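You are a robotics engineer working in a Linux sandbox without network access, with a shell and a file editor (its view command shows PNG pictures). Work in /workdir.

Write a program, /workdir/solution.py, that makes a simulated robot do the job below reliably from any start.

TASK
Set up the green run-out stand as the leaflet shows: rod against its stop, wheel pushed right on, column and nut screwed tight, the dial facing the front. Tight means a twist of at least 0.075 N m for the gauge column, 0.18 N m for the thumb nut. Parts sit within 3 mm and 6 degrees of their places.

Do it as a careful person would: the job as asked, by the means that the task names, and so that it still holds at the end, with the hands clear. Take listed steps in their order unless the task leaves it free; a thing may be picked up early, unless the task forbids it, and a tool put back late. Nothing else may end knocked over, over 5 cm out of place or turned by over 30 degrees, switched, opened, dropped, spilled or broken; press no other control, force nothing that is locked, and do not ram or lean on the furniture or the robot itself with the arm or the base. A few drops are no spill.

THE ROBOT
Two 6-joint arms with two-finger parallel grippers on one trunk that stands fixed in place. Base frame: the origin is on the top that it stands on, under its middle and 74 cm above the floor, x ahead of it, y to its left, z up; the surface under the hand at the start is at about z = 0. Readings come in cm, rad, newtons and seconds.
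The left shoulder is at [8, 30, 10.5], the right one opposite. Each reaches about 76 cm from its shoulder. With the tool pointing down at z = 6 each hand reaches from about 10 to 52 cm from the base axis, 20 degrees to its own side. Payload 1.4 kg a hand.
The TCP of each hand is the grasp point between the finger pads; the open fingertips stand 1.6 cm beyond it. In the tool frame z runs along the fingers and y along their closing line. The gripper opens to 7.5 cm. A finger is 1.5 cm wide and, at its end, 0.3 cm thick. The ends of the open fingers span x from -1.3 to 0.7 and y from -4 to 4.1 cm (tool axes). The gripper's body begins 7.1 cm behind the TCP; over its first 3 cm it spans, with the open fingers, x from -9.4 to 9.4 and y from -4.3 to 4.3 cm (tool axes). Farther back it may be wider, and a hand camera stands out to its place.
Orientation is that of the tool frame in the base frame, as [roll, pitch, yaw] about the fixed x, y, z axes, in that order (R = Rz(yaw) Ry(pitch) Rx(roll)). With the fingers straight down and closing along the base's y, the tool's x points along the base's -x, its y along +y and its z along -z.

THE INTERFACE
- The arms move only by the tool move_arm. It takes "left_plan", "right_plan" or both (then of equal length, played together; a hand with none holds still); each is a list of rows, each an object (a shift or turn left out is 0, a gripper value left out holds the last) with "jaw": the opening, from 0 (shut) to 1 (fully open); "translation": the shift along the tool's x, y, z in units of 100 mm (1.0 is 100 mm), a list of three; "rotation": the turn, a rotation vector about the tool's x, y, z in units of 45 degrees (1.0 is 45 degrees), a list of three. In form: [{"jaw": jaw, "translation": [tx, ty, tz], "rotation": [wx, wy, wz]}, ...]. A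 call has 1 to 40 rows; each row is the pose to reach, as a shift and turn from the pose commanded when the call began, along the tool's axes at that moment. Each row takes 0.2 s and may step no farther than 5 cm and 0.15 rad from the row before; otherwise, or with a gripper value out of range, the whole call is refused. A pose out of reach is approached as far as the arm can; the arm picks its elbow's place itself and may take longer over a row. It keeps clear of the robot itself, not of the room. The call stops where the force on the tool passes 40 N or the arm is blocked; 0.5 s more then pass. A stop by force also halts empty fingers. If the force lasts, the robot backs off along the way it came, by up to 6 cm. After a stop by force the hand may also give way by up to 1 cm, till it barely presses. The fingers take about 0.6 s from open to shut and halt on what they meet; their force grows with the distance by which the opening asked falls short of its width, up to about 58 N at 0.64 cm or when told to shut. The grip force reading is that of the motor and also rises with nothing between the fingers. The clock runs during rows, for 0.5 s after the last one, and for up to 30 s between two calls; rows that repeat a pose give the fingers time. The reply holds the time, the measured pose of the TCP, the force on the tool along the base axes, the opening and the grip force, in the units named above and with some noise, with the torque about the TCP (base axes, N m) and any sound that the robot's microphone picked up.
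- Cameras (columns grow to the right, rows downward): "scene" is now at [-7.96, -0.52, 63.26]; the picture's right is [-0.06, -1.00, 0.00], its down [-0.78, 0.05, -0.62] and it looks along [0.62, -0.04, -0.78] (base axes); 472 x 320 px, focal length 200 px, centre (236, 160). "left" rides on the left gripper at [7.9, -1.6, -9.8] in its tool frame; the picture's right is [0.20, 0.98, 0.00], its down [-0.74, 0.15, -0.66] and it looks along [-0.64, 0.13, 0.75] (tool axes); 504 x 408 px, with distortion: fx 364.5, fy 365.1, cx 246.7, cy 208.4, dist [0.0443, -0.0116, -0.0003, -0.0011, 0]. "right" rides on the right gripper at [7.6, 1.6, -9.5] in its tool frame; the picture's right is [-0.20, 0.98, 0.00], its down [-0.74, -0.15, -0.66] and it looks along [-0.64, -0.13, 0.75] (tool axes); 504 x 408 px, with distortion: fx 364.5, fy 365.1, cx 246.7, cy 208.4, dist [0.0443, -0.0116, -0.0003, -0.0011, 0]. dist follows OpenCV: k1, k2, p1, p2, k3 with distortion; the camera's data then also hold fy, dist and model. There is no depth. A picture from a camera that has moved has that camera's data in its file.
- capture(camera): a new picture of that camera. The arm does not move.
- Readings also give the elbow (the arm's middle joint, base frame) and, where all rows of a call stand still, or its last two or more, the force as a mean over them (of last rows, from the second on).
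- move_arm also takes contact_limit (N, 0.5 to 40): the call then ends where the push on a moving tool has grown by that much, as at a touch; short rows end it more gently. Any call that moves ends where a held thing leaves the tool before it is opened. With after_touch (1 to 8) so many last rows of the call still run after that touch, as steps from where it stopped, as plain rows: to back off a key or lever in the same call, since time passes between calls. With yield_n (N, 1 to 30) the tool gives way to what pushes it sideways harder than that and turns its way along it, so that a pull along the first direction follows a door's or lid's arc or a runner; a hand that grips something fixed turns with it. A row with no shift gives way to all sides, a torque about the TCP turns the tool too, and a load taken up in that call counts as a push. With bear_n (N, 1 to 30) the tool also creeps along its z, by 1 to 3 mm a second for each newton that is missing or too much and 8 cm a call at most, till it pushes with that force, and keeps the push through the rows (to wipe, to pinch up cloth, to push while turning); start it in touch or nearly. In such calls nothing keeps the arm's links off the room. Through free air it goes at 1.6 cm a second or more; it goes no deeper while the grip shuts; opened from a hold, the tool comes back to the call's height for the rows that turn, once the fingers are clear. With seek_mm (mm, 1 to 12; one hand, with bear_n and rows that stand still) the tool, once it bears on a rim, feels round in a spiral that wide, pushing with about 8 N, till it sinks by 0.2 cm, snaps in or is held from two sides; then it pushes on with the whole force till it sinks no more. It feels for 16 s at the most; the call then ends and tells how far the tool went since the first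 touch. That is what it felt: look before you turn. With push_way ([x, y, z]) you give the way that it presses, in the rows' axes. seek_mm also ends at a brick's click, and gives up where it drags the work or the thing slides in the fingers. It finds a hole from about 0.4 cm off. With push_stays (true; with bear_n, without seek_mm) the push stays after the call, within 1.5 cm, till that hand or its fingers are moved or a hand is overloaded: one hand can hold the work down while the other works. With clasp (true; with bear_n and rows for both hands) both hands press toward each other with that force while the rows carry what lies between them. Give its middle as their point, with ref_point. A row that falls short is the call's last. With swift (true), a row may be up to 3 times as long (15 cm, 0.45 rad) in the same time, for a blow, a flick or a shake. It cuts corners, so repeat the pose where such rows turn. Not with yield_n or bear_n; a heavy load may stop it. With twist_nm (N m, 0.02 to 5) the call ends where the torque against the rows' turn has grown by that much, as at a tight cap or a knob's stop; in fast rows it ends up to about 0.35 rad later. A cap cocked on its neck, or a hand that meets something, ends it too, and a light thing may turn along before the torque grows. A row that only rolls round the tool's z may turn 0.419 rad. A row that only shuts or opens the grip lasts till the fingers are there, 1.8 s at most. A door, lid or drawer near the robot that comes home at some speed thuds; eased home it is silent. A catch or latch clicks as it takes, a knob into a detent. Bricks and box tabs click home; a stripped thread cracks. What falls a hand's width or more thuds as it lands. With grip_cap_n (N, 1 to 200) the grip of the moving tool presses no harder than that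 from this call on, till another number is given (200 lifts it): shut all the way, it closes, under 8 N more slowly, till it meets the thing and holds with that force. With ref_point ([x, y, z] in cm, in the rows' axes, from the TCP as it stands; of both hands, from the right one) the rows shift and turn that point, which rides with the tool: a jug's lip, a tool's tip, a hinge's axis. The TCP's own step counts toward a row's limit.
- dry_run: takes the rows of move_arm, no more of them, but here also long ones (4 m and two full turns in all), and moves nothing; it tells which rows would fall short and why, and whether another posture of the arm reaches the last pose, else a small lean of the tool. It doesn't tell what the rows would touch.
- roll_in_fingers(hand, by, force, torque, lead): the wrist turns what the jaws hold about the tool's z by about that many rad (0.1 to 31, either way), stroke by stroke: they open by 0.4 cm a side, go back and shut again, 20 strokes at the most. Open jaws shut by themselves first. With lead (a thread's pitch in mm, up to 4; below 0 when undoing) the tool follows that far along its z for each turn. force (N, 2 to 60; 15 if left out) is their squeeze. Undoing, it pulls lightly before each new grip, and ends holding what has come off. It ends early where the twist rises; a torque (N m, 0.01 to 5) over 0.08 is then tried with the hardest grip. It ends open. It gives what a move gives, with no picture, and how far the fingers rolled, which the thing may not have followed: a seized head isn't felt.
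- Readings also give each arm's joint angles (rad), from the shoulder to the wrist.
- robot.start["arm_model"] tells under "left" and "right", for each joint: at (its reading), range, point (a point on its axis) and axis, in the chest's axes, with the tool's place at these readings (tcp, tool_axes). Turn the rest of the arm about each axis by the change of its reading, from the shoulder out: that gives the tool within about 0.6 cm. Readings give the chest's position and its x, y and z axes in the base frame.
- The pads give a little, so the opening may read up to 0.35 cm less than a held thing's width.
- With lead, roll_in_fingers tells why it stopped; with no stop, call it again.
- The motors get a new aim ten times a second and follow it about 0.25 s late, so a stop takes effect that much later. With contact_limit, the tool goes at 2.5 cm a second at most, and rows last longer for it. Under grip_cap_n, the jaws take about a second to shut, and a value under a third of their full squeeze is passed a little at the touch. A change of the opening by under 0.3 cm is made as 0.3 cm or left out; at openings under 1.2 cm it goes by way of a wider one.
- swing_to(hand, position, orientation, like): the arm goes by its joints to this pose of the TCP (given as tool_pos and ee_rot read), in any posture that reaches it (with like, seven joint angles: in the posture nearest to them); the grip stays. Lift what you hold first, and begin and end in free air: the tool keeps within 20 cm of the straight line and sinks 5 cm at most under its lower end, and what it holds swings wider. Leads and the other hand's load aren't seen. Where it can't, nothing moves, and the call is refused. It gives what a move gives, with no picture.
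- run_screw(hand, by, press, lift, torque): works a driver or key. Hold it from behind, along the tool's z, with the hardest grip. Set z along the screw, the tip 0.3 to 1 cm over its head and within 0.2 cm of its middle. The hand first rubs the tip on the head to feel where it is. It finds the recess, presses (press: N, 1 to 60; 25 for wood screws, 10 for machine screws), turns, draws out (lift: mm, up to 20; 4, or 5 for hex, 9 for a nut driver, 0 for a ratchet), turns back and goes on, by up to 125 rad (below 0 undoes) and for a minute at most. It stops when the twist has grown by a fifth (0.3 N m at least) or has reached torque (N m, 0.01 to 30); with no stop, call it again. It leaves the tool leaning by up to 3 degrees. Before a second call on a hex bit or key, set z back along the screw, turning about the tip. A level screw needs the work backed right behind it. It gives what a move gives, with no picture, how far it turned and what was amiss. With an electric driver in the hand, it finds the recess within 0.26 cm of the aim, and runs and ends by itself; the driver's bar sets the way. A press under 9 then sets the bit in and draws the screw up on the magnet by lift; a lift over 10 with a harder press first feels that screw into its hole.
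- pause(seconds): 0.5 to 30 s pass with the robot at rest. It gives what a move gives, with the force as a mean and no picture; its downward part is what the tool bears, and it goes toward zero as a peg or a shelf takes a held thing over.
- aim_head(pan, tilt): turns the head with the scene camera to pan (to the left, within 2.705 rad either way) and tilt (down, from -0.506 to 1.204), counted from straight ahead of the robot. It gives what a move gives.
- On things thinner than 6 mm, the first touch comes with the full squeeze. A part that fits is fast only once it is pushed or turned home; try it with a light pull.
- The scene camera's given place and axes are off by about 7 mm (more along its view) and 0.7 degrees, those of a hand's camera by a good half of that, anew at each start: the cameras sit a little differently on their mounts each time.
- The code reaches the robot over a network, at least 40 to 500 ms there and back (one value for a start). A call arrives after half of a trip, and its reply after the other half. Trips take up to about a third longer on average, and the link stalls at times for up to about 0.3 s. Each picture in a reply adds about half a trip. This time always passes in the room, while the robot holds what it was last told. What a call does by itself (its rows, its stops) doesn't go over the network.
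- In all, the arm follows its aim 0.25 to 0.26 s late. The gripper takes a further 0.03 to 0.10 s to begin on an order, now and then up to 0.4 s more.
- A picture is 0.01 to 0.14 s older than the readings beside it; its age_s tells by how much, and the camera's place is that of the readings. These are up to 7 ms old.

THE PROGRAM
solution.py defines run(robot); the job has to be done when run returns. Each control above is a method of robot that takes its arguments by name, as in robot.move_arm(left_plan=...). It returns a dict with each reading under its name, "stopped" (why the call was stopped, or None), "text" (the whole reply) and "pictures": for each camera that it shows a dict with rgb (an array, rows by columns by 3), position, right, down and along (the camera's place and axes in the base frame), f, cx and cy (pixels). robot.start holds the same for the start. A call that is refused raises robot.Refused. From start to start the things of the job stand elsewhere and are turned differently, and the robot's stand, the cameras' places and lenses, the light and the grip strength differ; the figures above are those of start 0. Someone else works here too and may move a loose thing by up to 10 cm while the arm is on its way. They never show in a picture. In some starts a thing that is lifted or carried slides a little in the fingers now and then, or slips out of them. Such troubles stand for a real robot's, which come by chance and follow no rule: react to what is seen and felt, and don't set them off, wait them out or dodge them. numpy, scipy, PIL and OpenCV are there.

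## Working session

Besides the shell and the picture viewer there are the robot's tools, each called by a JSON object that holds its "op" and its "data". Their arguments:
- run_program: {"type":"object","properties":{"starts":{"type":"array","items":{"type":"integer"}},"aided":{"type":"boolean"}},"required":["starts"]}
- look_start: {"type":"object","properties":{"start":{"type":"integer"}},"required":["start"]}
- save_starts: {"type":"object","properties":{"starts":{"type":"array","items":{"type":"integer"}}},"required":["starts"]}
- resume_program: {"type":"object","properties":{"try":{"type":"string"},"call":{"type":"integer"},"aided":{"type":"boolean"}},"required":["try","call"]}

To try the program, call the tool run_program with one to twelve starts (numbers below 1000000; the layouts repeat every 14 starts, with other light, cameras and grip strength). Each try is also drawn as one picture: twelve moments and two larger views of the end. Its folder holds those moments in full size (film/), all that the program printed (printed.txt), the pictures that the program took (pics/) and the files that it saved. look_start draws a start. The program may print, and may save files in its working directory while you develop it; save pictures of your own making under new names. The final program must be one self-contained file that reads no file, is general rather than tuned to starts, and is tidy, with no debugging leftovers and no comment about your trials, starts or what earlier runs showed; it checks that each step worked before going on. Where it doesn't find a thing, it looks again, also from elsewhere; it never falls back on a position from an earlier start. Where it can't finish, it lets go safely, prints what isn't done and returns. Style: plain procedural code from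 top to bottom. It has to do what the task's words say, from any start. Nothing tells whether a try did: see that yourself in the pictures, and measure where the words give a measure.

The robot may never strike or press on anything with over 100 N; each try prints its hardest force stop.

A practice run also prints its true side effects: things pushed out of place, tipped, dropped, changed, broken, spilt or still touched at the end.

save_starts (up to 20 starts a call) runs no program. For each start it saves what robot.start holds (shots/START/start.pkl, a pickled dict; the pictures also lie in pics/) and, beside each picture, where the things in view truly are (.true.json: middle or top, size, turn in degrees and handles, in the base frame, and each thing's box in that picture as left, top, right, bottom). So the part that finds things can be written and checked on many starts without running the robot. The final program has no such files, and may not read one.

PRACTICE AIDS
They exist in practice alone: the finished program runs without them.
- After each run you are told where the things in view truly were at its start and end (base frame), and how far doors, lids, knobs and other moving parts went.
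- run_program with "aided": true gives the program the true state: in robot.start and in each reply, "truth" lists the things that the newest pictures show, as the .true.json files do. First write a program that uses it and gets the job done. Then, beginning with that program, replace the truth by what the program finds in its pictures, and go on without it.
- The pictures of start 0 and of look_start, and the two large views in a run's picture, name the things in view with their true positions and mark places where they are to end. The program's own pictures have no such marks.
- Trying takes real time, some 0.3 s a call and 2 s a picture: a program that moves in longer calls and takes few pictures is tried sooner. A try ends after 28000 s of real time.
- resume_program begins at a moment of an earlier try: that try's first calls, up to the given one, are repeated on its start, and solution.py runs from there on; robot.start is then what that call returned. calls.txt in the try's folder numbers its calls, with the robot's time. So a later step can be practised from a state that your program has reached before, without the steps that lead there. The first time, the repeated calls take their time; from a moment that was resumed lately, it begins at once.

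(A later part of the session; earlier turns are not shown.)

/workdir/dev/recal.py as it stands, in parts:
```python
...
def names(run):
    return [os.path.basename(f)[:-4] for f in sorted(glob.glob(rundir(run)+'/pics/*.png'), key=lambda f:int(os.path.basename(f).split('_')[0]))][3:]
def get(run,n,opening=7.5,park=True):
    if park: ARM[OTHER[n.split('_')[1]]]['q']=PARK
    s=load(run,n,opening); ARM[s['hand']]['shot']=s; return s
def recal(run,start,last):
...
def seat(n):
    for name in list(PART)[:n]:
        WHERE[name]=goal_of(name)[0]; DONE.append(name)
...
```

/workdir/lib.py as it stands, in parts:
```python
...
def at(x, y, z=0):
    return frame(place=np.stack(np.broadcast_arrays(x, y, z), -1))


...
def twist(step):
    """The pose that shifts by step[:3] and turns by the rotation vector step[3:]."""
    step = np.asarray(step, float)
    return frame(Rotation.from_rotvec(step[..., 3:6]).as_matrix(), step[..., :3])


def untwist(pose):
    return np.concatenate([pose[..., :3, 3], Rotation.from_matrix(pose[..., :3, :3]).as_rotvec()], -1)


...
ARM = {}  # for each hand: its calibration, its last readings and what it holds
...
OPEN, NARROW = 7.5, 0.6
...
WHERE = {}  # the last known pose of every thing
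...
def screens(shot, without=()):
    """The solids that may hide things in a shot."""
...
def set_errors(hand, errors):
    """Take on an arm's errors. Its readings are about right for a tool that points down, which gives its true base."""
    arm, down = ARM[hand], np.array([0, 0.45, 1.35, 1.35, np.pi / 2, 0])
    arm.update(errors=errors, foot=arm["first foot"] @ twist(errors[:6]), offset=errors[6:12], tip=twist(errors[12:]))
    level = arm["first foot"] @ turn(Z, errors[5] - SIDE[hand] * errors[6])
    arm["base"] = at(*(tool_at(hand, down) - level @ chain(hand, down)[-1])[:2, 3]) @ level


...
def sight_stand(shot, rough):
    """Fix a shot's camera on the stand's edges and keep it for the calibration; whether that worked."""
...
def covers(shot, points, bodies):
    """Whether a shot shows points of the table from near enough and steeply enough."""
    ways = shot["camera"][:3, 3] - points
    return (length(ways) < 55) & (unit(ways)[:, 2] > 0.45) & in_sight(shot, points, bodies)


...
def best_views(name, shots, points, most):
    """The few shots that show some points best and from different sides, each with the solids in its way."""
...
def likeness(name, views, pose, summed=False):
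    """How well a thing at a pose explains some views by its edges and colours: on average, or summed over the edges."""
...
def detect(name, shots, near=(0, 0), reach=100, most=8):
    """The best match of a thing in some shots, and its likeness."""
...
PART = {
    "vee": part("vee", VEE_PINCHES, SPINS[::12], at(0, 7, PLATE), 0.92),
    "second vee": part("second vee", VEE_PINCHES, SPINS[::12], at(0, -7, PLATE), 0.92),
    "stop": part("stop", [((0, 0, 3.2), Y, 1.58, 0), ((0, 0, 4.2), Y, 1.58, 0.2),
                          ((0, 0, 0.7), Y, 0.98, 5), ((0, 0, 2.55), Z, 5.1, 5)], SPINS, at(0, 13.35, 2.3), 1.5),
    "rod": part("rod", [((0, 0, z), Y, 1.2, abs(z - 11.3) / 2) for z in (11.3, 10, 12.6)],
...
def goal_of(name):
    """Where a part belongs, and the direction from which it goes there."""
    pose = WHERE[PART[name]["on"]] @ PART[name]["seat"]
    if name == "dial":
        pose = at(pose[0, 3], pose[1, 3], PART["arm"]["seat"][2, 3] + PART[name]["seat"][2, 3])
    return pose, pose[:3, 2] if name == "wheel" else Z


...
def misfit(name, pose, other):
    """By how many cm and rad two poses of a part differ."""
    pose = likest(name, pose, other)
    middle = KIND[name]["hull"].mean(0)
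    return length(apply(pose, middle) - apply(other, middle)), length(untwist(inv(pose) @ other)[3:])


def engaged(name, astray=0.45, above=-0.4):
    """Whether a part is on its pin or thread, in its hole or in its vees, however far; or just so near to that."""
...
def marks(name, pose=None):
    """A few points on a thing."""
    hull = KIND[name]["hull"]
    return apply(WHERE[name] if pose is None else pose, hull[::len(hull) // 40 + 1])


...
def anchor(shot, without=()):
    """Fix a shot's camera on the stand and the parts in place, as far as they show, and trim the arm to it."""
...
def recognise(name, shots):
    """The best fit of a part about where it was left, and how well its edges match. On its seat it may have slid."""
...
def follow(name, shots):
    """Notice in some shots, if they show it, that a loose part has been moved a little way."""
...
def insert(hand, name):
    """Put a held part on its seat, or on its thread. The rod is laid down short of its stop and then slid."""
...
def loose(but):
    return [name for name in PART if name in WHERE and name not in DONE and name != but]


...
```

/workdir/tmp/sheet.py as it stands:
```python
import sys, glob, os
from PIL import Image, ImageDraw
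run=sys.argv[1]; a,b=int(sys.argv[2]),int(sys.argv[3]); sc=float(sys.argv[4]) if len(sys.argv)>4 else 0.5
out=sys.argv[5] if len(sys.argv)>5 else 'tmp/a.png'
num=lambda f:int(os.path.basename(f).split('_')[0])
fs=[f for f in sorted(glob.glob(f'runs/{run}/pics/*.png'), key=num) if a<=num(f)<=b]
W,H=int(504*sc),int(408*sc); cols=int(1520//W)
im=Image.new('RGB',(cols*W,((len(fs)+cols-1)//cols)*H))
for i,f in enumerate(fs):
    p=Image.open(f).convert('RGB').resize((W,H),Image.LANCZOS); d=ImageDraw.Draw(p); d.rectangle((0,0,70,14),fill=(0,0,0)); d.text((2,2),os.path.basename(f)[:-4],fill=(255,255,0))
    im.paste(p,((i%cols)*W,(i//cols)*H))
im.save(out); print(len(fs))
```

View /workdir/tmp/a.png

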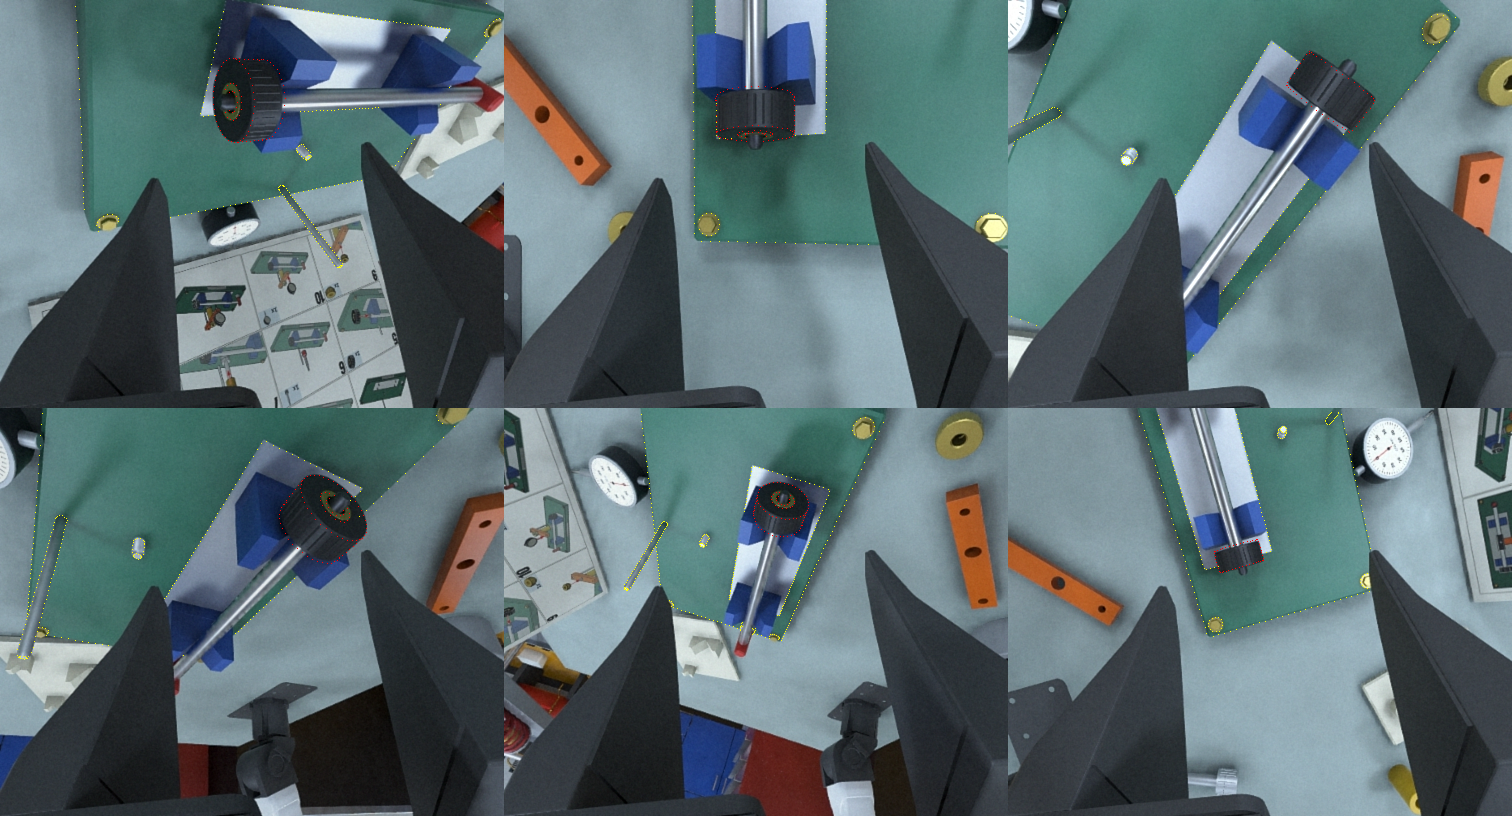

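View /workdir/tmp/b.png

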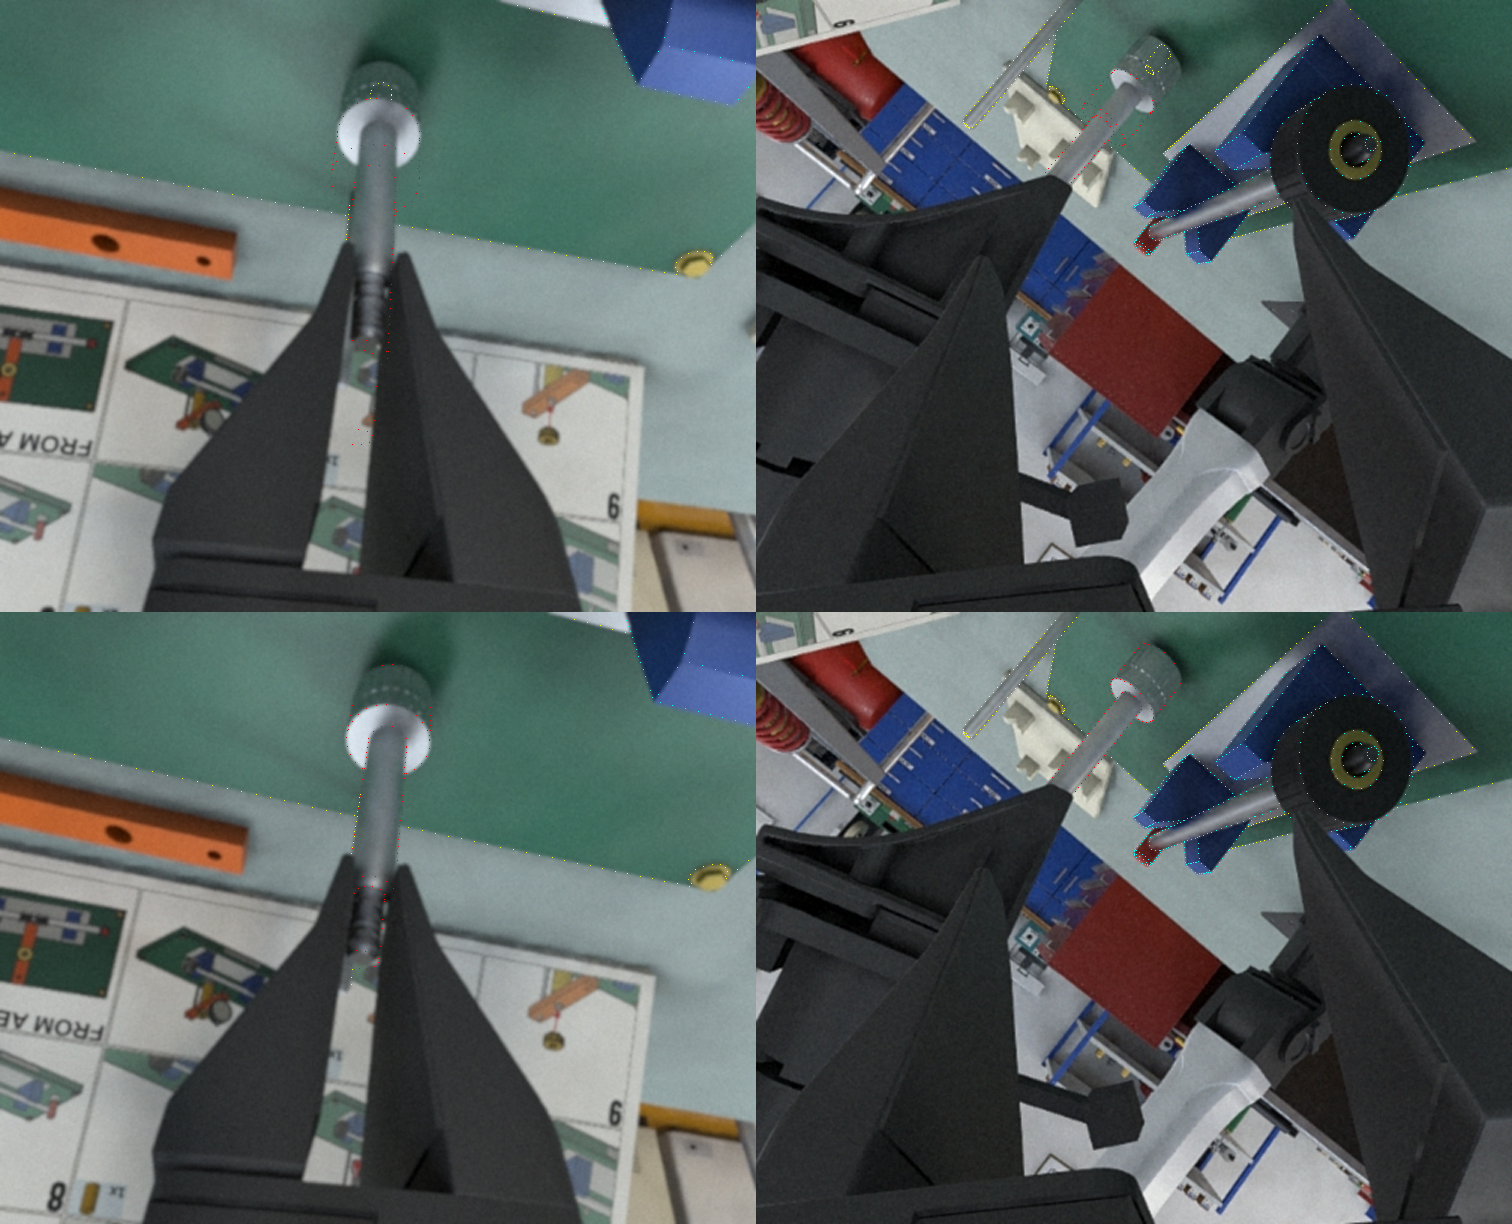

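```bash
cd /workdir && export OMP_NUM_THREADS=1 OPENBLAS_NUM_THREADS=1; cat > tmp/r115b.py <<'EOF'
import sys; sys.path.insert(0,'/workdir/dev')
from recal import *
R='059_start115'; recal(R,115,117); seat(4)
WHERE['rod']=at(0,0.1)@WHERE['rod']
true=goal_of('wheel')[0]; WHERE['wheel']=true
sh=[anchor(get(R,n),('wheel',)) for n in ('430_right','432_right')]
for k in range(4):
    WHERE['wheel']=true
    sc,p=recognise('wheel',sh); other,found=detect('wheel',sh,true[:2,3],14)
    print('==',sc,likeness('wheel',best_views('wheel',sh,marks('wheel'),5),p),other,untwist(found),misfit('wheel',found,true))
    WHERE['wheel']=found; print('engaged',engaged('wheel',1.0,3.0))
    s2=[anchor(get(R,n),('wheel',)) for n in ('434_right','436_right')]
    sc,p=recognise('wheel',s2); print('== next',sc,misfit('wheel',p,true))
EOF
python tmp/r115b.py | cut -c1-200; cat src/s4_vision.py; python tmp/sheet.py 059_start115 443 512 0.5 tmp/a.png
```

```text
[0 0s cpu1] anchor right [-0.047  0.016 -0.003 -0.001 -0.002  0.001] [262 116  91  20  48] [298 130 108  35  79]
[0 0s cpu1] anchor right [ 0.022 -0.096 -0.016  0.001  0.001 -0.001] [ 95   0 104   0  14] [101   0 112   0  32]
[0 0s cpu1]   candidate wheel [13.6  -6.87  4.  ] 0.428
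[0 0s cpu1]    match 0.217 [14.525 -5.451  3.07   0.002  0.008 -0.356]
[0 0s cpu1]   candidate wheel [-1.4  -9.27  2.  ] 0.37
[0 0s cpu1]    match 0.141 [-2.945 -8.743  4.199  1.334  0.967  0.965]
[0 0s cpu1]   candidate wheel [11.8  -6.87  4.  ] 0.354
[0 0s cpu1]    match 0.128 [11.977 -7.972  4.263  0.465 -1.94  -1.961]
[0 0s cpu1]   candidate wheel [13.   -5.07  3.  ] 0.325
[0 0s cpu2]    match 0.171 [12.129 -6.453  4.31   1.24   1.137  1.129]
[0 0s cpu2]   candidate wheel [13.6  -8.67  4.  ] 0.28
[0 0s cpu2]    match 0.064 [14.06  -8.89   3.092  1.546  0.384  0.384]
[0 0s cpu2]   candidate wheel [ 0.4  -9.87  4.  ] 0.275
[0 0s cpu2]    match 0.162 [-0.794 -9.113  4.503  1.174  1.267  1.28 ]
[0 0s cpu2]   candidate wheel [-3.2  -9.27  2.  ] 0.256
[0 0s cpu2]    match 0.14 [-2.238 -7.004  2.021  1.332  1.021  1.022]
[0 0s cpu2]   candidate wheel [11.8  -8.67  4.  ] 0.236
[0 0s cpu2]    match 0.144 [12.184 -7.87   4.093  1.584  0.37   0.349]
== 0.48564426067263583 0.49863709544026574 0.21733103454865002 [14.525 -5.451  3.07   0.002  0.008 -0.356] (np.float64(15.395142701627352), np.float64(1.5679353915890404))
engaged False
[0 0s cpu2] anchor right [-0.118 -0.055 -0.123 -0.001 -0.001  0.   ] [189  36 114   0  40] [227  38 118   0  90]
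[0 0s cpu2] anchor right [-0.144  0.018 -0.027  0.001  0.003 -0.   ] [238  70  97   9  60] [261  90 131  13 112]
== next 0.187392458319664 (np.float64(15.639864223108468), np.float64(1.5571233659524162))
[0 0s cpu2]   candidate wheel [13.6  -6.87  4.  ] 0.428
[0 0s cpu2]    match 0.218 [14.399 -5.527  3.151  0.012  0.039 -0.184]
[0 0s cpu2]   candidate wheel [-1.4  -9.27  2.  ] 0.37
[0 0s cpu2]    match 0.215 [-2.692 -8.072  3.96   1.313  0.935  0.969]
[0 0s cpu2]   candidate wheel [11.8  -6.87  4.  ] 0.354
[0 0s cpu3]    match 0.137 [11.956 -7.983  4.226  0.473 -1.937 -1.975]
[0 0s cpu3]   candidate wheel [13.   -5.07  3.  ] 0.325
[0 0s cpu3]    match 0.16 [14.649 -4.443  3.189  0.024  0.005 -0.215]
[0 0s cpu3]   candidate wheel [13.6  -8.67  4.  ] 0.28
[0 0s cpu3]    match 0.053 [14.878 -9.349  3.089  1.576 -0.025  0.002]
[0 0s cpu3]   candidate wheel [ 0.4  -9.87  4.  ] 0.275
[0 0s cpu3]    match 0.161 [-0.578 -8.885  4.176  1.21   1.231  1.247]
[0 0s cpu3]   candidate wheel [-3.2  -9.27  2.  ] 0.256
[0 0s cpu3]    match 0.116 [-2.446 -7.775  2.043  1.305  0.991  0.983]
[0 0s cpu3]   candidate wheel [11.8  -8.67  4.  ] 0.236
[0 0s cpu3]    match 0.135 [11.869 -8.035  4.295  1.549  0.378  0.372]
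== 0.4754178391562568 0.4885694450802273 0.2179315813829472 [14.399 -5.527  3.151  0.012  0.039 -0.184] (np.float64(15.23934215536275), np.float64(1.5552738670912376))
engaged False
[0 0s cpu3] anchor right [-0.118 -0.053 -0.125 -0.001 -0.001 -0.   ] [188  36 115   0  40] [226  38 118   0  90]
[0 0s cpu3] anchor right [-0.145  0.019 -0.028  0.001  0.003 -0.   ] [236  70  97   9  60] [259  90 131  13 112]
== next 0.2780242919921875 (np.float64(15.698889349231335), np.float64(1.5700235954860833))
[0 0s cpu3]   candidate wheel [13.6  -6.87  4.  ] 0.428
[0 0s cpu3]    match 0.223 [14.337 -5.527  3.154 -0.001  0.025 -0.276]
[0 0s cpu3]   candidate wheel [-1.4  -9.27  2.  ] 0.37
[0 0s cpu4]    match 0.142 [-3.061 -8.694  4.265  1.363  0.9    0.932]
[0 0s cpu4]   candidate wheel [11.8  -6.87  4.  ] 0.354
[0 0s cpu4]    match 0.133 [11.875 -8.031  4.305  0.466 -1.932 -1.982]
[0 0s cpu4]   candidate wheel [13.   -5.07  3.  ] 0.325
[0 0s cpu4]    match 0.165 [14.585 -4.468  3.225  0.029  0.017 -0.219]
[0 0s cpu4]   candidate wheel [13.6  -8.67  4.  ] 0.28
[0 0s cpu4]    match 0.063 [14.086 -8.874  3.071  1.551  0.392  0.374]
[0 0s cpu4]   candidate wheel [ 0.4  -9.87  4.  ] 0.275
[0 0s cpu4]    match 0.139 [-1.014 -9.2    4.321  0.946  1.559  1.559]
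[0 0s cpu4]   candidate wheel [-3.2  -9.27  2.  ] 0.256
[0 0s cpu4]    match 0.192 [-2.258 -6.736  1.924  1.384  0.909  0.907]
[0 0s cpu4]   candidate wheel [11.8  -8.67  4.  ] 0.236
[0 0s cpu4]    match 0.142 [12.037 -7.944  4.163  0.468 -1.941 -1.973]
== 0.4688471224572923 0.4991523896654447 0.22287454914941374 [14.337 -5.527  3.154 -0.001  0.025 -0.276] (np.float64(15.180460495400103), np.float64(1.568165773468735))
engaged False
[0 0s cpu4] anchor right [-0.118 -0.053 -0.125 -0.001 -0.001 -0.   ] [188  36 115   0  40] [226  38 118   0  90]
[0 0s cpu4] anchor right [-0.145  0.019 -0.028  0.001  0.003 -0.   ] [236  70  97   9  60] [259  90 131  13 112]
== next 0.2668641296300021 (np.float64(15.7268801800772), np.float64(1.5635459260613176))
[0 0s cpu4]   candidate wheel [13.6  -6.87  4.  ] 0.428
[0 0s cpu4]    match 0.21 [14.496 -5.457  3.07  -0.001  0.032 -0.203]
[0 0s cpu4]   candidate wheel [-1.4  -9.27  2.  ] 0.37
[0 0s cpu5]    match 0.138 [-3.056 -8.67   4.308  1.351  0.913  0.911]
[0 0s cpu5]   candidate wheel [11.8  -6.87  4.  ] 0.354
[0 0s cpu5]    match 0.144 [11.989 -7.974  4.217  0.434 -1.913 -2.008]
[0 0s cpu5]   candidate wheel [13.   -5.07  3.  ] 0.325
[0 0s cpu5]    match 0.161 [14.622 -4.448  3.195  0.013  0.017 -0.181]
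[0 0s cpu5]   candidate wheel [13.6  -8.67  4.  ] 0.28
[0 0s cpu5]    match 0.054 [14.914 -9.314  3.064  1.585 -0.011 -0.002]
[0 0s cpu5]   candidate wheel [ 0.4  -9.87  4.  ] 0.275
[0 0s cpu5]    match 0.169 [-0.928 -8.805  4.32   1.336 -0.992 -0.99 ]
[0 0s cpu5]   candidate wheel [-3.2  -9.27  2.  ] 0.256
[0 0s cpu5]    match 0.182 [-2.216 -6.847  2.037  1.34   0.956  0.997]
[0 0s cpu5]   candidate wheel [11.8  -8.67  4.  ] 0.236
[0 0s cpu5]    match 0.142 [11.929 -8.001  4.232  0.453 -1.935 -1.974]
== 0.4751916365568028 0.49399548464043197 0.20981357964091235 [14.496 -5.457  3.07  -0.001  0.032 -0.203] (np.float64(15.36459866466284), np.float64(1.5681911771836776))
engaged False
[0 0s cpu5] anchor right [-0.118 -0.055 -0.123 -0.001 -0.001  0.   ] [189  36 114   0  40] [227  38 118   0  90]
[0 0s cpu5] anchor right [-0.144  0.018 -0.027  0.001  0.003 -0.   ] [237  70  97   9  60] [260  90 131  13 112]
== next 0.23318625580180774 (np.float64(15.591454021911424), np.float64(1.5660239946477055))
# ---------------------------------------------------------------- pictures

RECENT = []  # the few shots whose filtered images are kept


def table_colour(shots):
    """The colour that the table has in some shots of one camera, which show more of it than of anything else."""
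    pixels = 1.0 + np.concatenate([cv2.blur(shot["rgb"], (5, 5))[:260:5, ::5].reshape(-1, 3) for shot in shots])
    light = pixels[pixels[:, 1] > 0.6 * np.percentile(pixels[:, 1], 85)]
    greyness = light.min(1) / light.max(1)
    return np.median(light[greyness >= min(np.median(greyness), 0.68)], 0).astype(np.float32)


def filtered(shot, key):
    """A shot's colour gradients in units of its grain, its hsv against the table, or its blurred edge directions."""
    images = shot["images"]
    if not images:
        RECENT.append(images)
        if len(RECENT) > 7:
            RECENT.pop(0).clear()
    if key not in images:
        if key == "gradient":
            smooth = cv2.GaussianBlur(shot["rgb"].astype(np.float32), (0, 0), 0.7)
            gx, gy = cv2.Scharr(smooth, -1, 1, 0, scale=1 / 32), cv2.Scharr(smooth, -1, 0, 1, scale=1 / 32)
            grain = max(float(np.median(length(gx[::4, ::4]))), 0.6)
            images[key] = gx / grain, gy / grain
        elif key == "hsv":
            smooth = cv2.GaussianBlur(shot["rgb"] / ARM[shot["hand"]]["table"], (0, 0), 0.9)
            images[key] = cv2.split(cv2.cvtColor(smooth, cv2.COLOR_RGB2HSV))
        elif key == 0:
            gx, gy = filtered(shot, "gradient")
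            xx, yy, xy = (np.einsum("ijk,ijk->ij", a, b) for a, b in ((gx, gx), (gy, gy), (gx, gy)))
            images[key] = np.dstack([xx - yy, 2 * xy]) / (xx + yy + 16)[..., None]
        else:
            images[key] = cv2.GaussianBlur(filtered(shot, 0), (0, 0), key)
    return images[key]


HUES = {"green": (130, 180, 0.15), "blue": (208, 250, 0.42), "red": (335, 9, 0.47), "orange": (9, 30, 0.47),
        "yellow": (30, 58, 0.38), "pale": (0, 60, 0.09)}  # from, to, least saturation


def coloured(shot, colour):
    """An image that is 1 where the shot has that colour."""
    kept = shot.setdefault("colours", {})
    if colour not in kept:
        hue, saturation, value = filtered(shot, "hsv")
        table = value[:260][((saturation < 0.08) & (abs(value - 1) < 0.3))[:260]]
        value = value / np.median(np.r_[table, np.ones(2000)])
        masks = {name: ((hue - low) % 360 < (high - low) % 360) & (saturation > least) & (value > 0.12)
                 for name, (low, high, least) in HUES.items()}
        masks["green"] &= value > 0.25
        masks["pale"] &= (value > 0.85) & (saturation < 0.27)
        masks["black"] = (value < np.where(masks["green"], 0.3, 0.55)) & (saturation < 0.4)
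        masks["printed"] = value + 0.6 * cv2.GaussianBlur(length(filtered(shot, 0)), (0, 0), 2.5) > 1.13
        masks["plain"] = ~masks["printed"]
        strong = filtered(shot, 0) * (length(filtered(shot, 0)) > 0.45)[..., None]
        aligned = length(cv2.GaussianBlur(strong, (0, 0), 6))
        masks["clutter"] = cv2.GaussianBlur(length(strong), (0, 0), 6) - aligned > 0.08
        kept.update({name: np.packbits(mask, 1) for name, mask in masks.items()})
    return np.unpackbits(kept[colour], 1).astype(np.float32)


def project(shot, points):
    """Pixels of points given in the camera's frame."""
    depth = np.maximum(points[..., 2], 0.5)
    x, y = points[..., 0] / depth, points[..., 1] / depth
    k1, k2, p1, p2 = map(float, shot["dist"][:4])
    r2 = np.minimum(x * x + y * y, 2)
    radial = 1 + r2 * (k1 + k2 * r2)
    return np.stack([shot["f"] * (x * radial + 2 * p1 * x * y + p2 * (r2 + 2 * x * x)) + shot["cx"],
                     shot["fy"] * (y * radial + p1 * (r2 + 2 * y * y) + 2 * p2 * x * y) + shot["cy"]], -1)


def framed(shot, points):
    """Whether points given in the camera's frame fall inside the picture."""
    pixels = project(shot, points)
    return (points[..., 2] > 2) & (pixels > 3).all(-1) & (pixels < np.array(shot["rgb"].shape[1::-1]) - 4).all(-1)


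def sample(image, pixels):
    pixels = pixels.astype(np.float32)
    return cv2.remap(image, pixels[..., 0], pixels[..., 1], cv2.INTER_LINEAR, borderMode=cv2.BORDER_REPLICATE)


def furniture(without=()):
    """The solids of everything known but the arms."""
    feet = [ARM[hand]["base"] for hand in SIDE]
    middle = (feet[0] @ at(-6, -30) + feet[1] @ at(-6, 30)) / 2
    return join(solids(MAST, at(*middle[:2, 3])), *[solids(ARM_PLATE, pose) for pose in feet],
                *[solids(KIND[name]["form"], pose) for name, pose in WHERE.items() if name not in without])


def screens(shot, without=()):
    """The solids that may hide things in a shot."""
    bodies = [furniture(without)]
    for hand, (q, opening) in shot["arms"].items():
        centres, radii = arm_balls(hand, q)
        pose = tool_at(hand, q)
        if hand == shot["hand"]:
            exact = shot["camera"] @ inv(ARM[hand]["mount"])
            centres, radii = apply(exact @ inv(pose), centres[:-CAMERA_BALLS]), radii[:-CAMERA_BALLS]
            pose = exact
        bodies += [ball_solids(centres, radii), finger_solids(pose, opening)]
    return join(*bodies)


def in_sight(shot, points, bodies):
    """Whether a shot shows these points of the room."""
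    seen = framed(shot, apply(inv(shot["camera"]), points))
    seen[seen] = ~hidden(bodies, shot["camera"][:3, 3], points[seen])
    return seen


def outline(shot, form, pose, bodies=None):
    """The edge points that show of a shape at a pose in the camera's frame, their pixels and normals."""
    eye = inv(pose)[:3, 3]
    points, directions = edges(form, eye)
    local = apply(pose, points)
    pixels = project(shot, local)
    along = project(shot, apply(pose, points + 0.01 * directions)) - pixels
    seen = framed(shot, local) & (length(along) > 0.002 * shot["f"] / np.maximum(local[:, 2], 1))
    ways = form["points"] - eye
    seen[:len(ways)] &= (ways * form["faces"][:, :3]).sum(1) * (ways * form["faces"][:, 3:]).sum(1) <= 0
    seen[seen] = ~hidden(form, eye, points[seen])
    if bodies is not None:
        seen[seen] = ~hidden(bodies, shot["camera"][:3, 3], apply(shot["camera"], local[seen]))
    return points[seen], pixels[seen], unit(along[seen])[:, ::-1] * (-1, 1)


def nearest_edges(shot, pixels, normals, reach):
    """How far along its normal the likeliest edge lies from each pixel, and how strong it is."""
    steps = np.arange(-reach - 1, reach + 1.1, 0.5)
    across = pixels[:, None] + steps[:, None] * normals[:, None]
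    along = (normals[:, ::-1] * (1, -1))[:, None]
    gx, gy = (sum(sample(image, across + k * along) for k in (-1.5, 0, 1.5)) / 3
              for image in filtered(shot, "gradient"))
    nx, ny = normals[:, None, :1], normals[:, None, 1:]
    power = np.maximum(length(gx * nx + gy * ny) - length(gx * ny - gy * nx), 0)
    inner = power[:, 1:-1]
    score = ((inner >= power[:, :-2]) & (inner > power[:, 2:]) & (inner > 2)) * np.sqrt(inner)
    score = score * np.exp(-(steps[1:-1] / reach) ** 2)
    row, best = np.arange(len(pixels)), score.argmax(1)
    before, peak, after = (power[row, best + k] for k in range(3))
    offset = steps[best + 1] + 0.25 * (before - after) / np.minimum(before - 2 * peak + after, -1e-6)
    return offset, np.where(score[row, best] > 0, peak, 0)


def fit(terms, spread, reaches, x=None):
    """Adjust x, expected within spread of zero, till shapes lie on the edges of shots.

    A term is (shot, shape, function from x to the shape's pose in the camera, solids in the way).
    Gives x, its information matrix and, for each term, the edge points that fit and that should show.
    """
    prior = np.diag(1 / np.square(spread))
    x = np.zeros(len(prior)) if x is None else x
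    for reach in reaches:
        rows, misses, trust, counts = [np.zeros((0, len(x)))], [[]], [[]], []
        for shot, form, place, bodies in terms:
            points, pixels, normals = outline(shot, form, place(x), bodies)
            counts.append(len(points))
            if len(points):
                offset, strength = nearest_edges(shot, pixels, normals, reach)
                moved = project(shot, apply(np.array([place(x + step) for step in 1e-4 * np.eye(len(x))]), points))
                rows.append(((moved - pixels) * normals).sum(2).T / 1e-4)
                misses.append(np.where(strength > 0, -offset, 99))
                trust.append(np.minimum(strength / 8, 1))
        rows, misses, trust = (np.concatenate(each) for each in (rows, misses, trust))
        step = 0 * x
        for share in (2, 3, 4, 4, 5):
            weight = trust / (1 + ((misses + rows @ step) / max(reach / share, 0.5)) ** 2) ** 2 / max(reach / 3, 1) ** 2
            information = rows.T @ (rows * weight[:, None])
            step = -np.linalg.solve(information + prior, rows.T @ (weight * misses) + prior @ x)
        x = x + step
    good = [each.sum() for each in np.split(np.abs(misses + rows @ step) < 1, np.cumsum(counts)[:-1])]
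    return x, information, np.array(good), np.array(counts)


def agreement(shot, form, poses, bodies=None, blur=0):
    """How well a shape's edges match a shot at each of many poses in the camera's frame, all close to the first."""
    points, _, normals = outline(shot, form, poses[0], bodies)
    count = len(points)
    if count < 8:
        return np.zeros(len(poses)), 0
    points, normals = points[::count // 110 + 1], normals[::count // 110 + 1]
    found = sample(filtered(shot, blur), project(shot, apply(poses.astype(np.float32), points.astype(np.float32))))
    wanted = np.c_[normals[:, 0] ** 2 - normals[:, 1] ** 2, 2 * normals[:, 0] * normals[:, 1]]
    return found.reshape(len(poses), -1) @ wanted.ravel().astype(np.float32) / len(points), count
32
```

View /workdir/tmp/a.png

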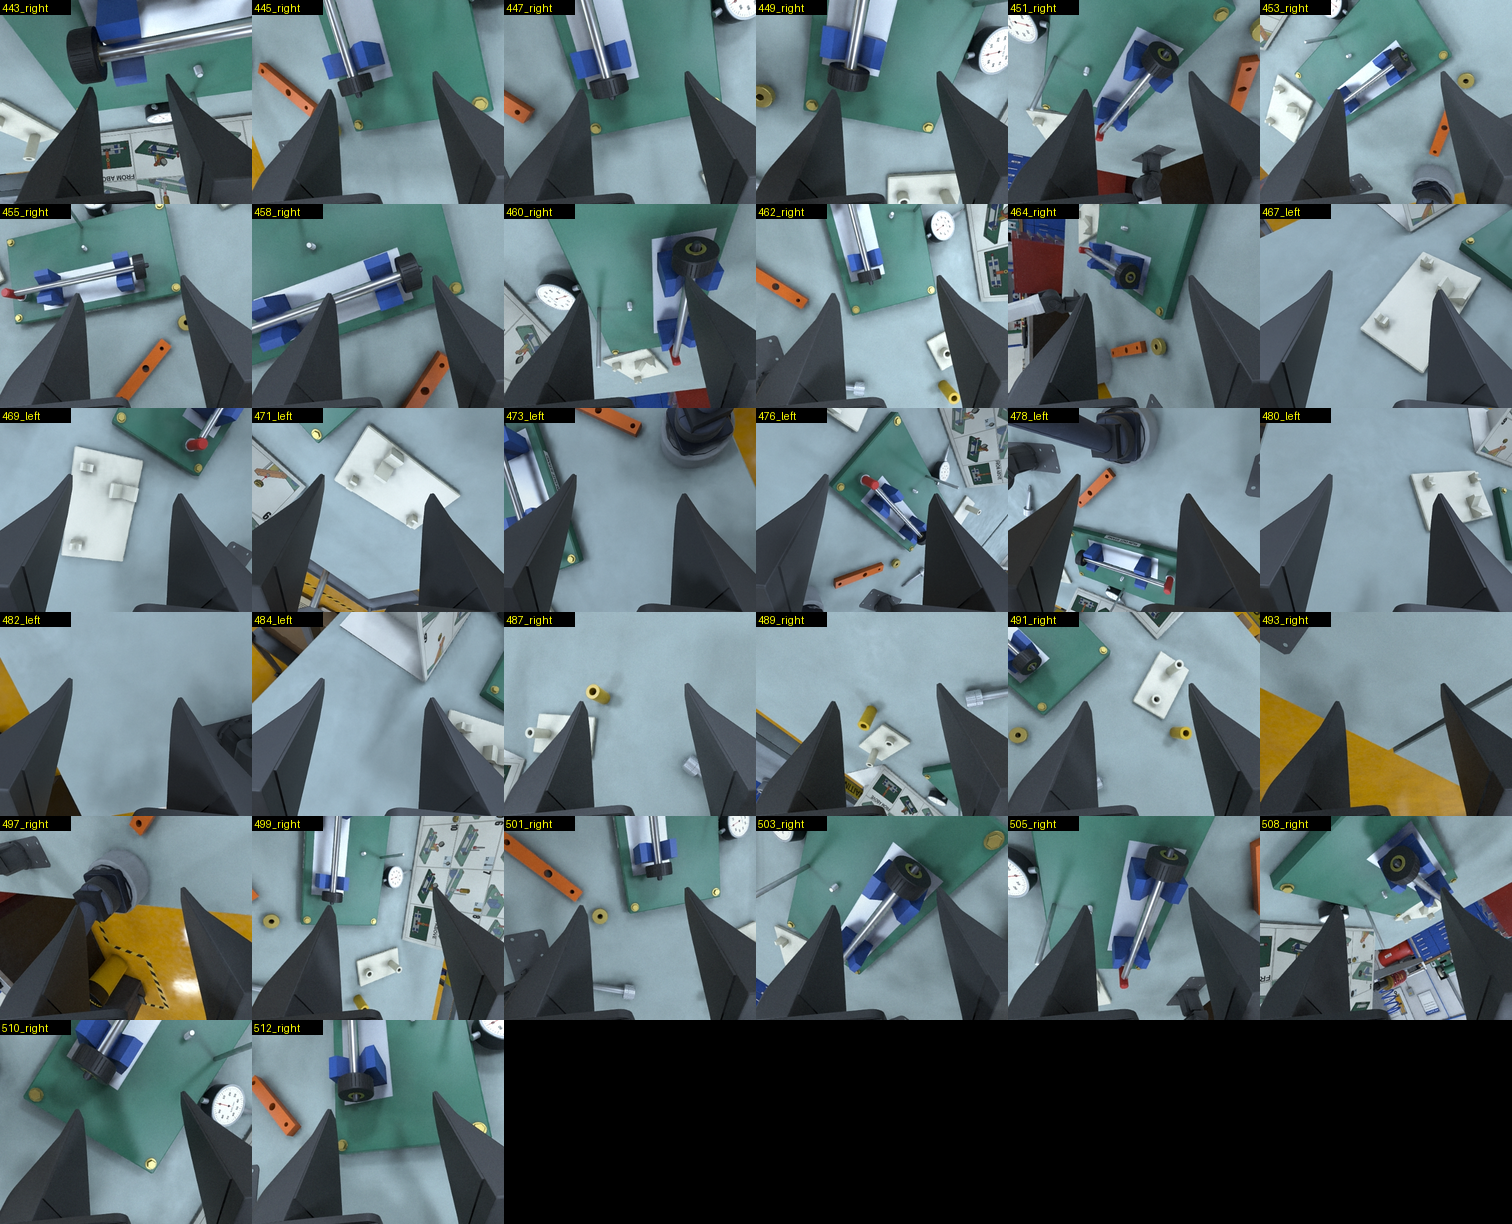

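```bash
cd /workdir && export OMP_NUM_THREADS=1 OPENBLAS_NUM_THREADS=1; cat > tmp/r115c.py <<'EOF'
import sys; sys.path.insert(0,'/workdir/dev')
from recal import *
import io
R='059_start115'; recal(R,115,117)
quiet=lambda: DEV.S.__setitem__('log',io.StringIO()); loud=lambda: DEV.S.__setitem__('log',None)
quiet()
N=[n for n in names(R) if int(n.split('_')[0])<=117]
shots=[get(R,n,NARROW) for n in N[6:]]
for s in shots: sight_stand(s,False)
for name in ("vee", "second vee", "stop", "wheel", "rod", "sleeve", "nut", "dial", "arm", "column"):
    sc,p=detect(name,shots); print(name,round(sc,2),untwist(p)); WHERE[name]=p
seat(4); WHERE['rod']=at(0,0.1)@WHERE['rod']
W0=dict(WHERE); true=goal_of('wheel')[0]
for subject,pair in (('stop',('323_left','325_left')),('rod',('329_right','331_right')),('wheel',('334_left','336_left')),('wheel',('389_left','391_left')),('stop',('425_left','427_left')),('wheel',('430_right','432_right')),('wheel',('434_right','436_right'))):
    if pair[0]=='425_left': WHERE['wheel']=true
    if pair[0]=='389_left': WHERE.pop('wheel')
    sh=[anchor(get(R,n),(subject,)) for n in pair]
    for other in loose(subject):
        pts=marks(other); cov=[round(covers(s,pts,screens(s,(other,))).mean(),2) for s in sh]
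        if max(cov)>0.4:
            before=WHERE[other]; sc=recognise(other,sh)[0]; follow(other,sh)
            print(pair,other,cov,round(sc,2),'moved' if WHERE[other] is not before else '',untwist(WHERE[other]))
    if subject in WHERE:
        sc,p=recognise(subject,sh); print('  ==',subject,round(sc,3),untwist(p),misfit(subject,p,WHERE[subject]))
        if subject!='wheel': WHERE[subject]=p
    if pair[0]=='425_left': print('engaged',engaged('wheel'),engaged('wheel',1.0,3.0),goal_of('wheel')[0][:3,3])
EOF
python tmp/r115c.py | cut -c1-200; sed -n 360,420p runs/059_start115/calls.txt | tr '\n' ';'
```

```text
vee 0.75 [-16.503  15.394   0.029   0.      0.002   2.276]
second vee 0.77 [-15.141  23.722  -0.005   0.     -0.001   0.403]
stop 0.74 [ 14.416 -30.92    1.     -0.002  -0.014   0.029]
wheel 0.75 [ 5.939 25.51   4.179  1.54   0.256  0.258]
rod 0.69 [ 7.263 42.849  3.18   1.555  0.252  0.251]
sleeve 0.87 [ 11.206 -38.418   0.062  -0.007  -0.013   0.058]
nut 0.82 [-10.292 -16.02   -0.055   0.017   0.014  -0.026]
dial 0.6 [16.015 -3.927  1.818  1.76   0.448 -2.269]
arm 0.87 [-17.177  -7.523  -0.039  -0.001   0.001  -0.848]
column 0.43 [ -6.531 -32.864   1.427   1.064  -1.614  -1.409]
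('323_left', '325_left') wheel [np.float64(0.45), np.float64(0.0)] 0.59  [ 5.939 25.51   4.179  1.54   0.256  0.258]
('323_left', '325_left') dial [np.float64(0.03), np.float64(0.58)] 0.47  [16.015 -3.927  1.818  1.76   0.448 -2.269]
  == stop 0.824 [ 0.034 13.322  2.301 -0.001 -0.001  0.02 ] (np.float64(0.04047779421707629), np.float64(0.0014227990603233225))
('329_right', '331_right') wheel [np.float64(0.0), np.float64(0.45)] 0.64  [ 5.939 25.51   4.179  1.54   0.256  0.258]
('329_right', '331_right') arm [np.float64(0.0), np.float64(0.74)] 0.67  [-17.177  -7.523  -0.039  -0.001   0.001  -0.848]
('329_right', '331_right') dial [np.float64(0.91), np.float64(0.0)] 0.53  [16.015 -3.927  1.818  1.76   0.448 -2.269]
  == rod 0.7 [-0.007 12.506  5.853  1.57   0.001  0.001] (np.float64(0.19432923941868155), np.float64(0.001311236654816397))
  == wheel 0.722 [ 5.902 25.498  4.125  1.556  0.247  0.254] (np.float64(0.0657727716772433), np.float64(0.017007641148876877))
  == stop 0.792 [ 0.004 13.31   2.347 -0.059 -0.003  0.072] (np.float64(0.1525899806302878), np.float64(0.057979832476783656))
engaged True True [ 0.013 -9.864  5.874]
('430_right', '432_right') arm [np.float64(0.0), np.float64(0.76)] 0.73  [-17.177  -7.523  -0.039  -0.001   0.001  -0.848]
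('430_right', '432_right') dial [np.float64(0.88), np.float64(0.0)] 0.54  [16.015 -3.927  1.818  1.76   0.448 -2.269]
  == wheel 0.473 [ 0.014 -9.732  5.793  1.569  0.007  0.006] (np.float64(0.08538806851442247), np.float64(0.008223032328242523))
('434_right', '436_right') arm [np.float64(0.38), np.float64(0.88)] 0.75  [-17.177  -7.523  -0.039  -0.001   0.001  -0.848]
('434_right', '436_right') nut [np.float64(0.67), np.float64(0.03)] 0.57  [-10.292 -16.02   -0.055   0.017   0.014  -0.026]
  == wheel 0.647 [ 0.005 -9.751  5.812  1.587 -0.009 -0.002] (np.float64(0.09024958127898823), np.float64(0.017831201116386065))
360 756.5 s capture;361 757.7 s move_arm;362 758.9 s move_arm;363 760.0 s move_arm;364 761.2 s move_arm;365 762.3 s move_arm;366 763.5 s move_arm;367 764.7 s move_arm;368 765.9 s move_arm;369 767.0 s move_arm;370 768.2 s move_arm;371 769.4 s move_arm;372 770.5 s move_arm;373 771.7 s move_arm;374 773.2 s move_arm;375 774.8 s move_arm;376 777.0 s move_arm;377 780.6 s move_arm;378 785.7 s move_arm;379 785.8 s capture;380 789.6 s move_arm;381 789.7 s capture;382 794.4 s move_arm;383 797.5 s move_arm;384 797.5 s capture;385 802.5 s move_arm;386 802.6 s capture;387 812.4 s move_arm;388 812.4 s capture;389 815.4 s move_arm;390 815.5 s capture;391 818.5 s move_arm;392 818.5 s capture;393 826.0 s move_arm;394 826.0 s capture;395 833.9 s move_arm;396 834.0 s capture;397 839.6 s move_arm;398 839.7 s capture;399 842.2 s move_arm;400 842.3 s capture;401 845.7 s move_arm;402 845.7 s capture;403 852.7 s move_arm;404 852.7 s capture;405 855.9 s move_arm;406 855.9 s capture;407 858.9 s move_arm;408 859.1 s capture;409 863.5 s move_arm;410 863.6 s capture;411 868.6 s move_arm;412 868.7 s capture;413 876.2 s move_arm;414 876.3 s capture;415 880.7 s move_arm;416 880.7 s capture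;417 887.6 s move_arm;418 893.0 s move_arm;419 893.1 s capture;420 896.2 s move_arm;
```

```bash
cd /workdir && export OMP_NUM_THREADS=1 OPENBLAS_NUM_THREADS=1; nproc; cat > tmp/r115d.py <<'EOF'
import sys; sys.path.insert(0,'/workdir/dev')
from recal import *
import io
R='059_start115'; recal(R,115,117)
DEV.S['log']=io.StringIO()
for name,x in (('sleeve',[11.206,-38.418,0.062,0,0,0]),('nut',[-10.292,-16.02,0,0,0,0]),('dial',[16.015,-3.927,1.818,1.76,0.448,-2.269]),('arm',[-17.177,-7.523,0,0,0,-0.848]),('column',[-6.531,-32.864,1.427,1.064,-1.614,-1.409])): WHERE[name]=twist(np.array(x,float))
seat(4); WHERE['rod']=at(0,-0.1)@WHERE['rod']; WHERE['stop']=twist(np.array([0.004,13.31,2.347,-0.059,-0.003,0.072]))
rng=np.random.default_rng(int(sys.argv[1])); S.RANDOM=rng
true=at(0,0.15)@goal_of('wheel')[0]; W0=dict(WHERE)
for k in range(6):
    WHERE.update(W0); set_errors('right',ARM['right']['errors']); set_errors('left',ARM['left']['errors'])
    WHERE['wheel']=at(*rng.normal(0,0.15,3))@true@twist(np.r_[0,0,0,rng.normal(0,0.03,3)])@PART['wheel']['alike'][rng.integers(48)]
    sh=[anchor(get(R,n),('stop',)) for n in ('425_left','427_left')]
    before=WHERE['wheel']; cov=[round(covers(s,marks('wheel'),screens(s,('wheel',))).mean(),2) for s in sh]; s0=recognise('wheel',sh)[0]; follow('wheel',sh)
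    sh=[anchor(get(R,n),('wheel',)) for n in ('430_right','432_right')]
    sc,p=recognise('wheel',sh); other,found=detect('wheel',sh,true[:2,3],14)
    print(cov,round(s0,2),WHERE['wheel'] is not before,engaged('wheel',1.0,3.0),round(sc,3),np.round(misfit('wheel',p,true),2),'| other',round(other,3),untwist(found),flush=True)
EOF
for i in 1 2 3 4; do python tmp/r115d.py $i > tmp/o$i.txt 2>&1 & done; wait; cat tmp/o[1-4].txt | cut -c1-200
```

```text
1
[np.float64(0.12), np.float64(0.0)] 0.6 False True 0.484 [0.04 0.03] | other 0.307 [ 2.554 -8.029  4.252  1.186 -1.173 -1.239]
[np.float64(0.15), np.float64(0.0)] 0.61 False True 0.472 [0.04 0.02] | other 0.308 [ 2.554 -7.979  4.255  1.171 -1.183 -1.223]
[np.float64(0.18), np.float64(0.0)] 0.61 False True 0.491 [0.05 0.02] | other 0.29 [ 2.553 -8.372  4.234  1.193 -1.17  -1.244]
[np.float64(0.15), np.float64(0.0)] 0.61 False True 0.485 [0.04 0.01] | other 0.288 [ 2.562 -8.412  4.417  1.19  -1.172 -1.24 ]
[np.float64(0.15), np.float64(0.0)] 0.62 False True 0.493 [0.06 0.01] | other 0.294 [ 2.02  -7.792  4.138  1.176 -1.164 -1.225]
[np.float64(0.18), np.float64(0.0)] 0.62 False True 0.477 [0.07 0.01] | other 0.341 [ 2.555 -7.955  4.245  1.258  1.229  1.203]
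[np.float64(0.18), np.float64(0.0)] 0.61 False True 0.495 [0.05 0.02] | other 0.257 [ 2.535 -8.296  3.796  1.173 -1.183 -1.221]
[np.float64(0.15), np.float64(0.0)] 0.6 False True 0.494 [0.04 0.02] | other 0.294 [ 2.553 -8.376  4.24   1.181 -1.178 -1.231]
[np.float64(0.15), np.float64(0.0)] 0.6 False True 0.476 [0.05 0.03] | other 0.39 [ 2.539 -7.338  3.9    1.165 -1.187 -1.218]
[np.float64(0.12), np.float64(0.0)] 0.62 False True 0.469 [0.06 0.01] | other 0.298 [ 2.557 -8.392  4.318  1.182 -1.177 -1.233]
[np.float64(0.2), np.float64(0.0)] 0.61 False True 0.477 [0.06 0.01] | other 0.295 [ 2.564 -8.427  4.476  1.17  -1.184 -1.219]
[np.float64(0.15), np.float64(0.0)] 0.62 False True 0.461 [0.07 0.01] | other 0.259 [ 2.025 -7.788  4.133  1.168 -1.163 -1.221]
[np.float64(0.15), np.float64(0.0)] 0.61 False True 0.486 [0.06 0.01] | other 0.329 [ 2.557 -8.392  4.312  1.161 -1.19  -1.208]
[np.float64(0.12), np.float64(0.0)] 0.61 False True 0.483 [0.04 0.03] | other 0.329 [ 2.546 -7.591  4.068  1.176 -1.179 -1.23 ]
[np.float64(0.18), np.float64(0.0)] 0.59 False True 0.489 [0.05 0.02] | other 0.316 [ 2.554 -8.376  4.232  1.164 -1.187 -1.214]
[np.float64(0.2), np.float64(0.0)] 0.63 False True 0.486 [0.05 0.02] | other 0.352 [ 2.026 -7.819  4.162  1.145 -1.172 -1.217]
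[np.float64(0.15), np.float64(0.0)] 0.62 False True 0.465 [0.08 0.01] | other 0.299 [ 2.553 -8.374  4.241  1.178 -1.179 -1.229]
[np.float64(0.1), np.float64(0.0)] 0.62 False True 0.481 [0.06 0.01] | other 0.3 [ 2.553 -8.373  4.229  1.178 -1.178 -1.23 ]
[np.float64(0.15), np.float64(0.0)] 0.58 False True 0.487 [0.04 0.03] | other 0.383 [ 2.549 -7.277  4.101  1.194 -1.17  -1.246]
[np.float64(0.12), np.float64(0.0)] 0.6 False True 0.488 [0.05 0.02] | other 0.295 [ 2.553 -8.373  4.236  1.182 -1.177 -1.233]
[np.float64(0.12), np.float64(0.0)] 0.62 False True 0.494 [0.05 0.02] | other 0.285 [ 2.561 -8.411  4.419  1.199 -1.166 -1.249]
[np.float64(0.12), np.float64(0.0)] 0.61 False True 0.472 [0.07 0.01] | other 0.316 [ 2.553 -8.37   4.235  1.166 -1.188 -1.215]
[np.float64(0.08), np.float64(0.0)] 0.62 False True 0.475 [0.03 0.02] | other 0.325 [ 2.538 -7.329  3.87   1.182 -1.176 -1.236]
[np.float64(0.08), np.float64(0.0)] 0.61 False True 0.477 [0.04 0.01] | other 0.39 [ 2.539 -7.337  3.897  1.163 -1.19  -1.214]
```

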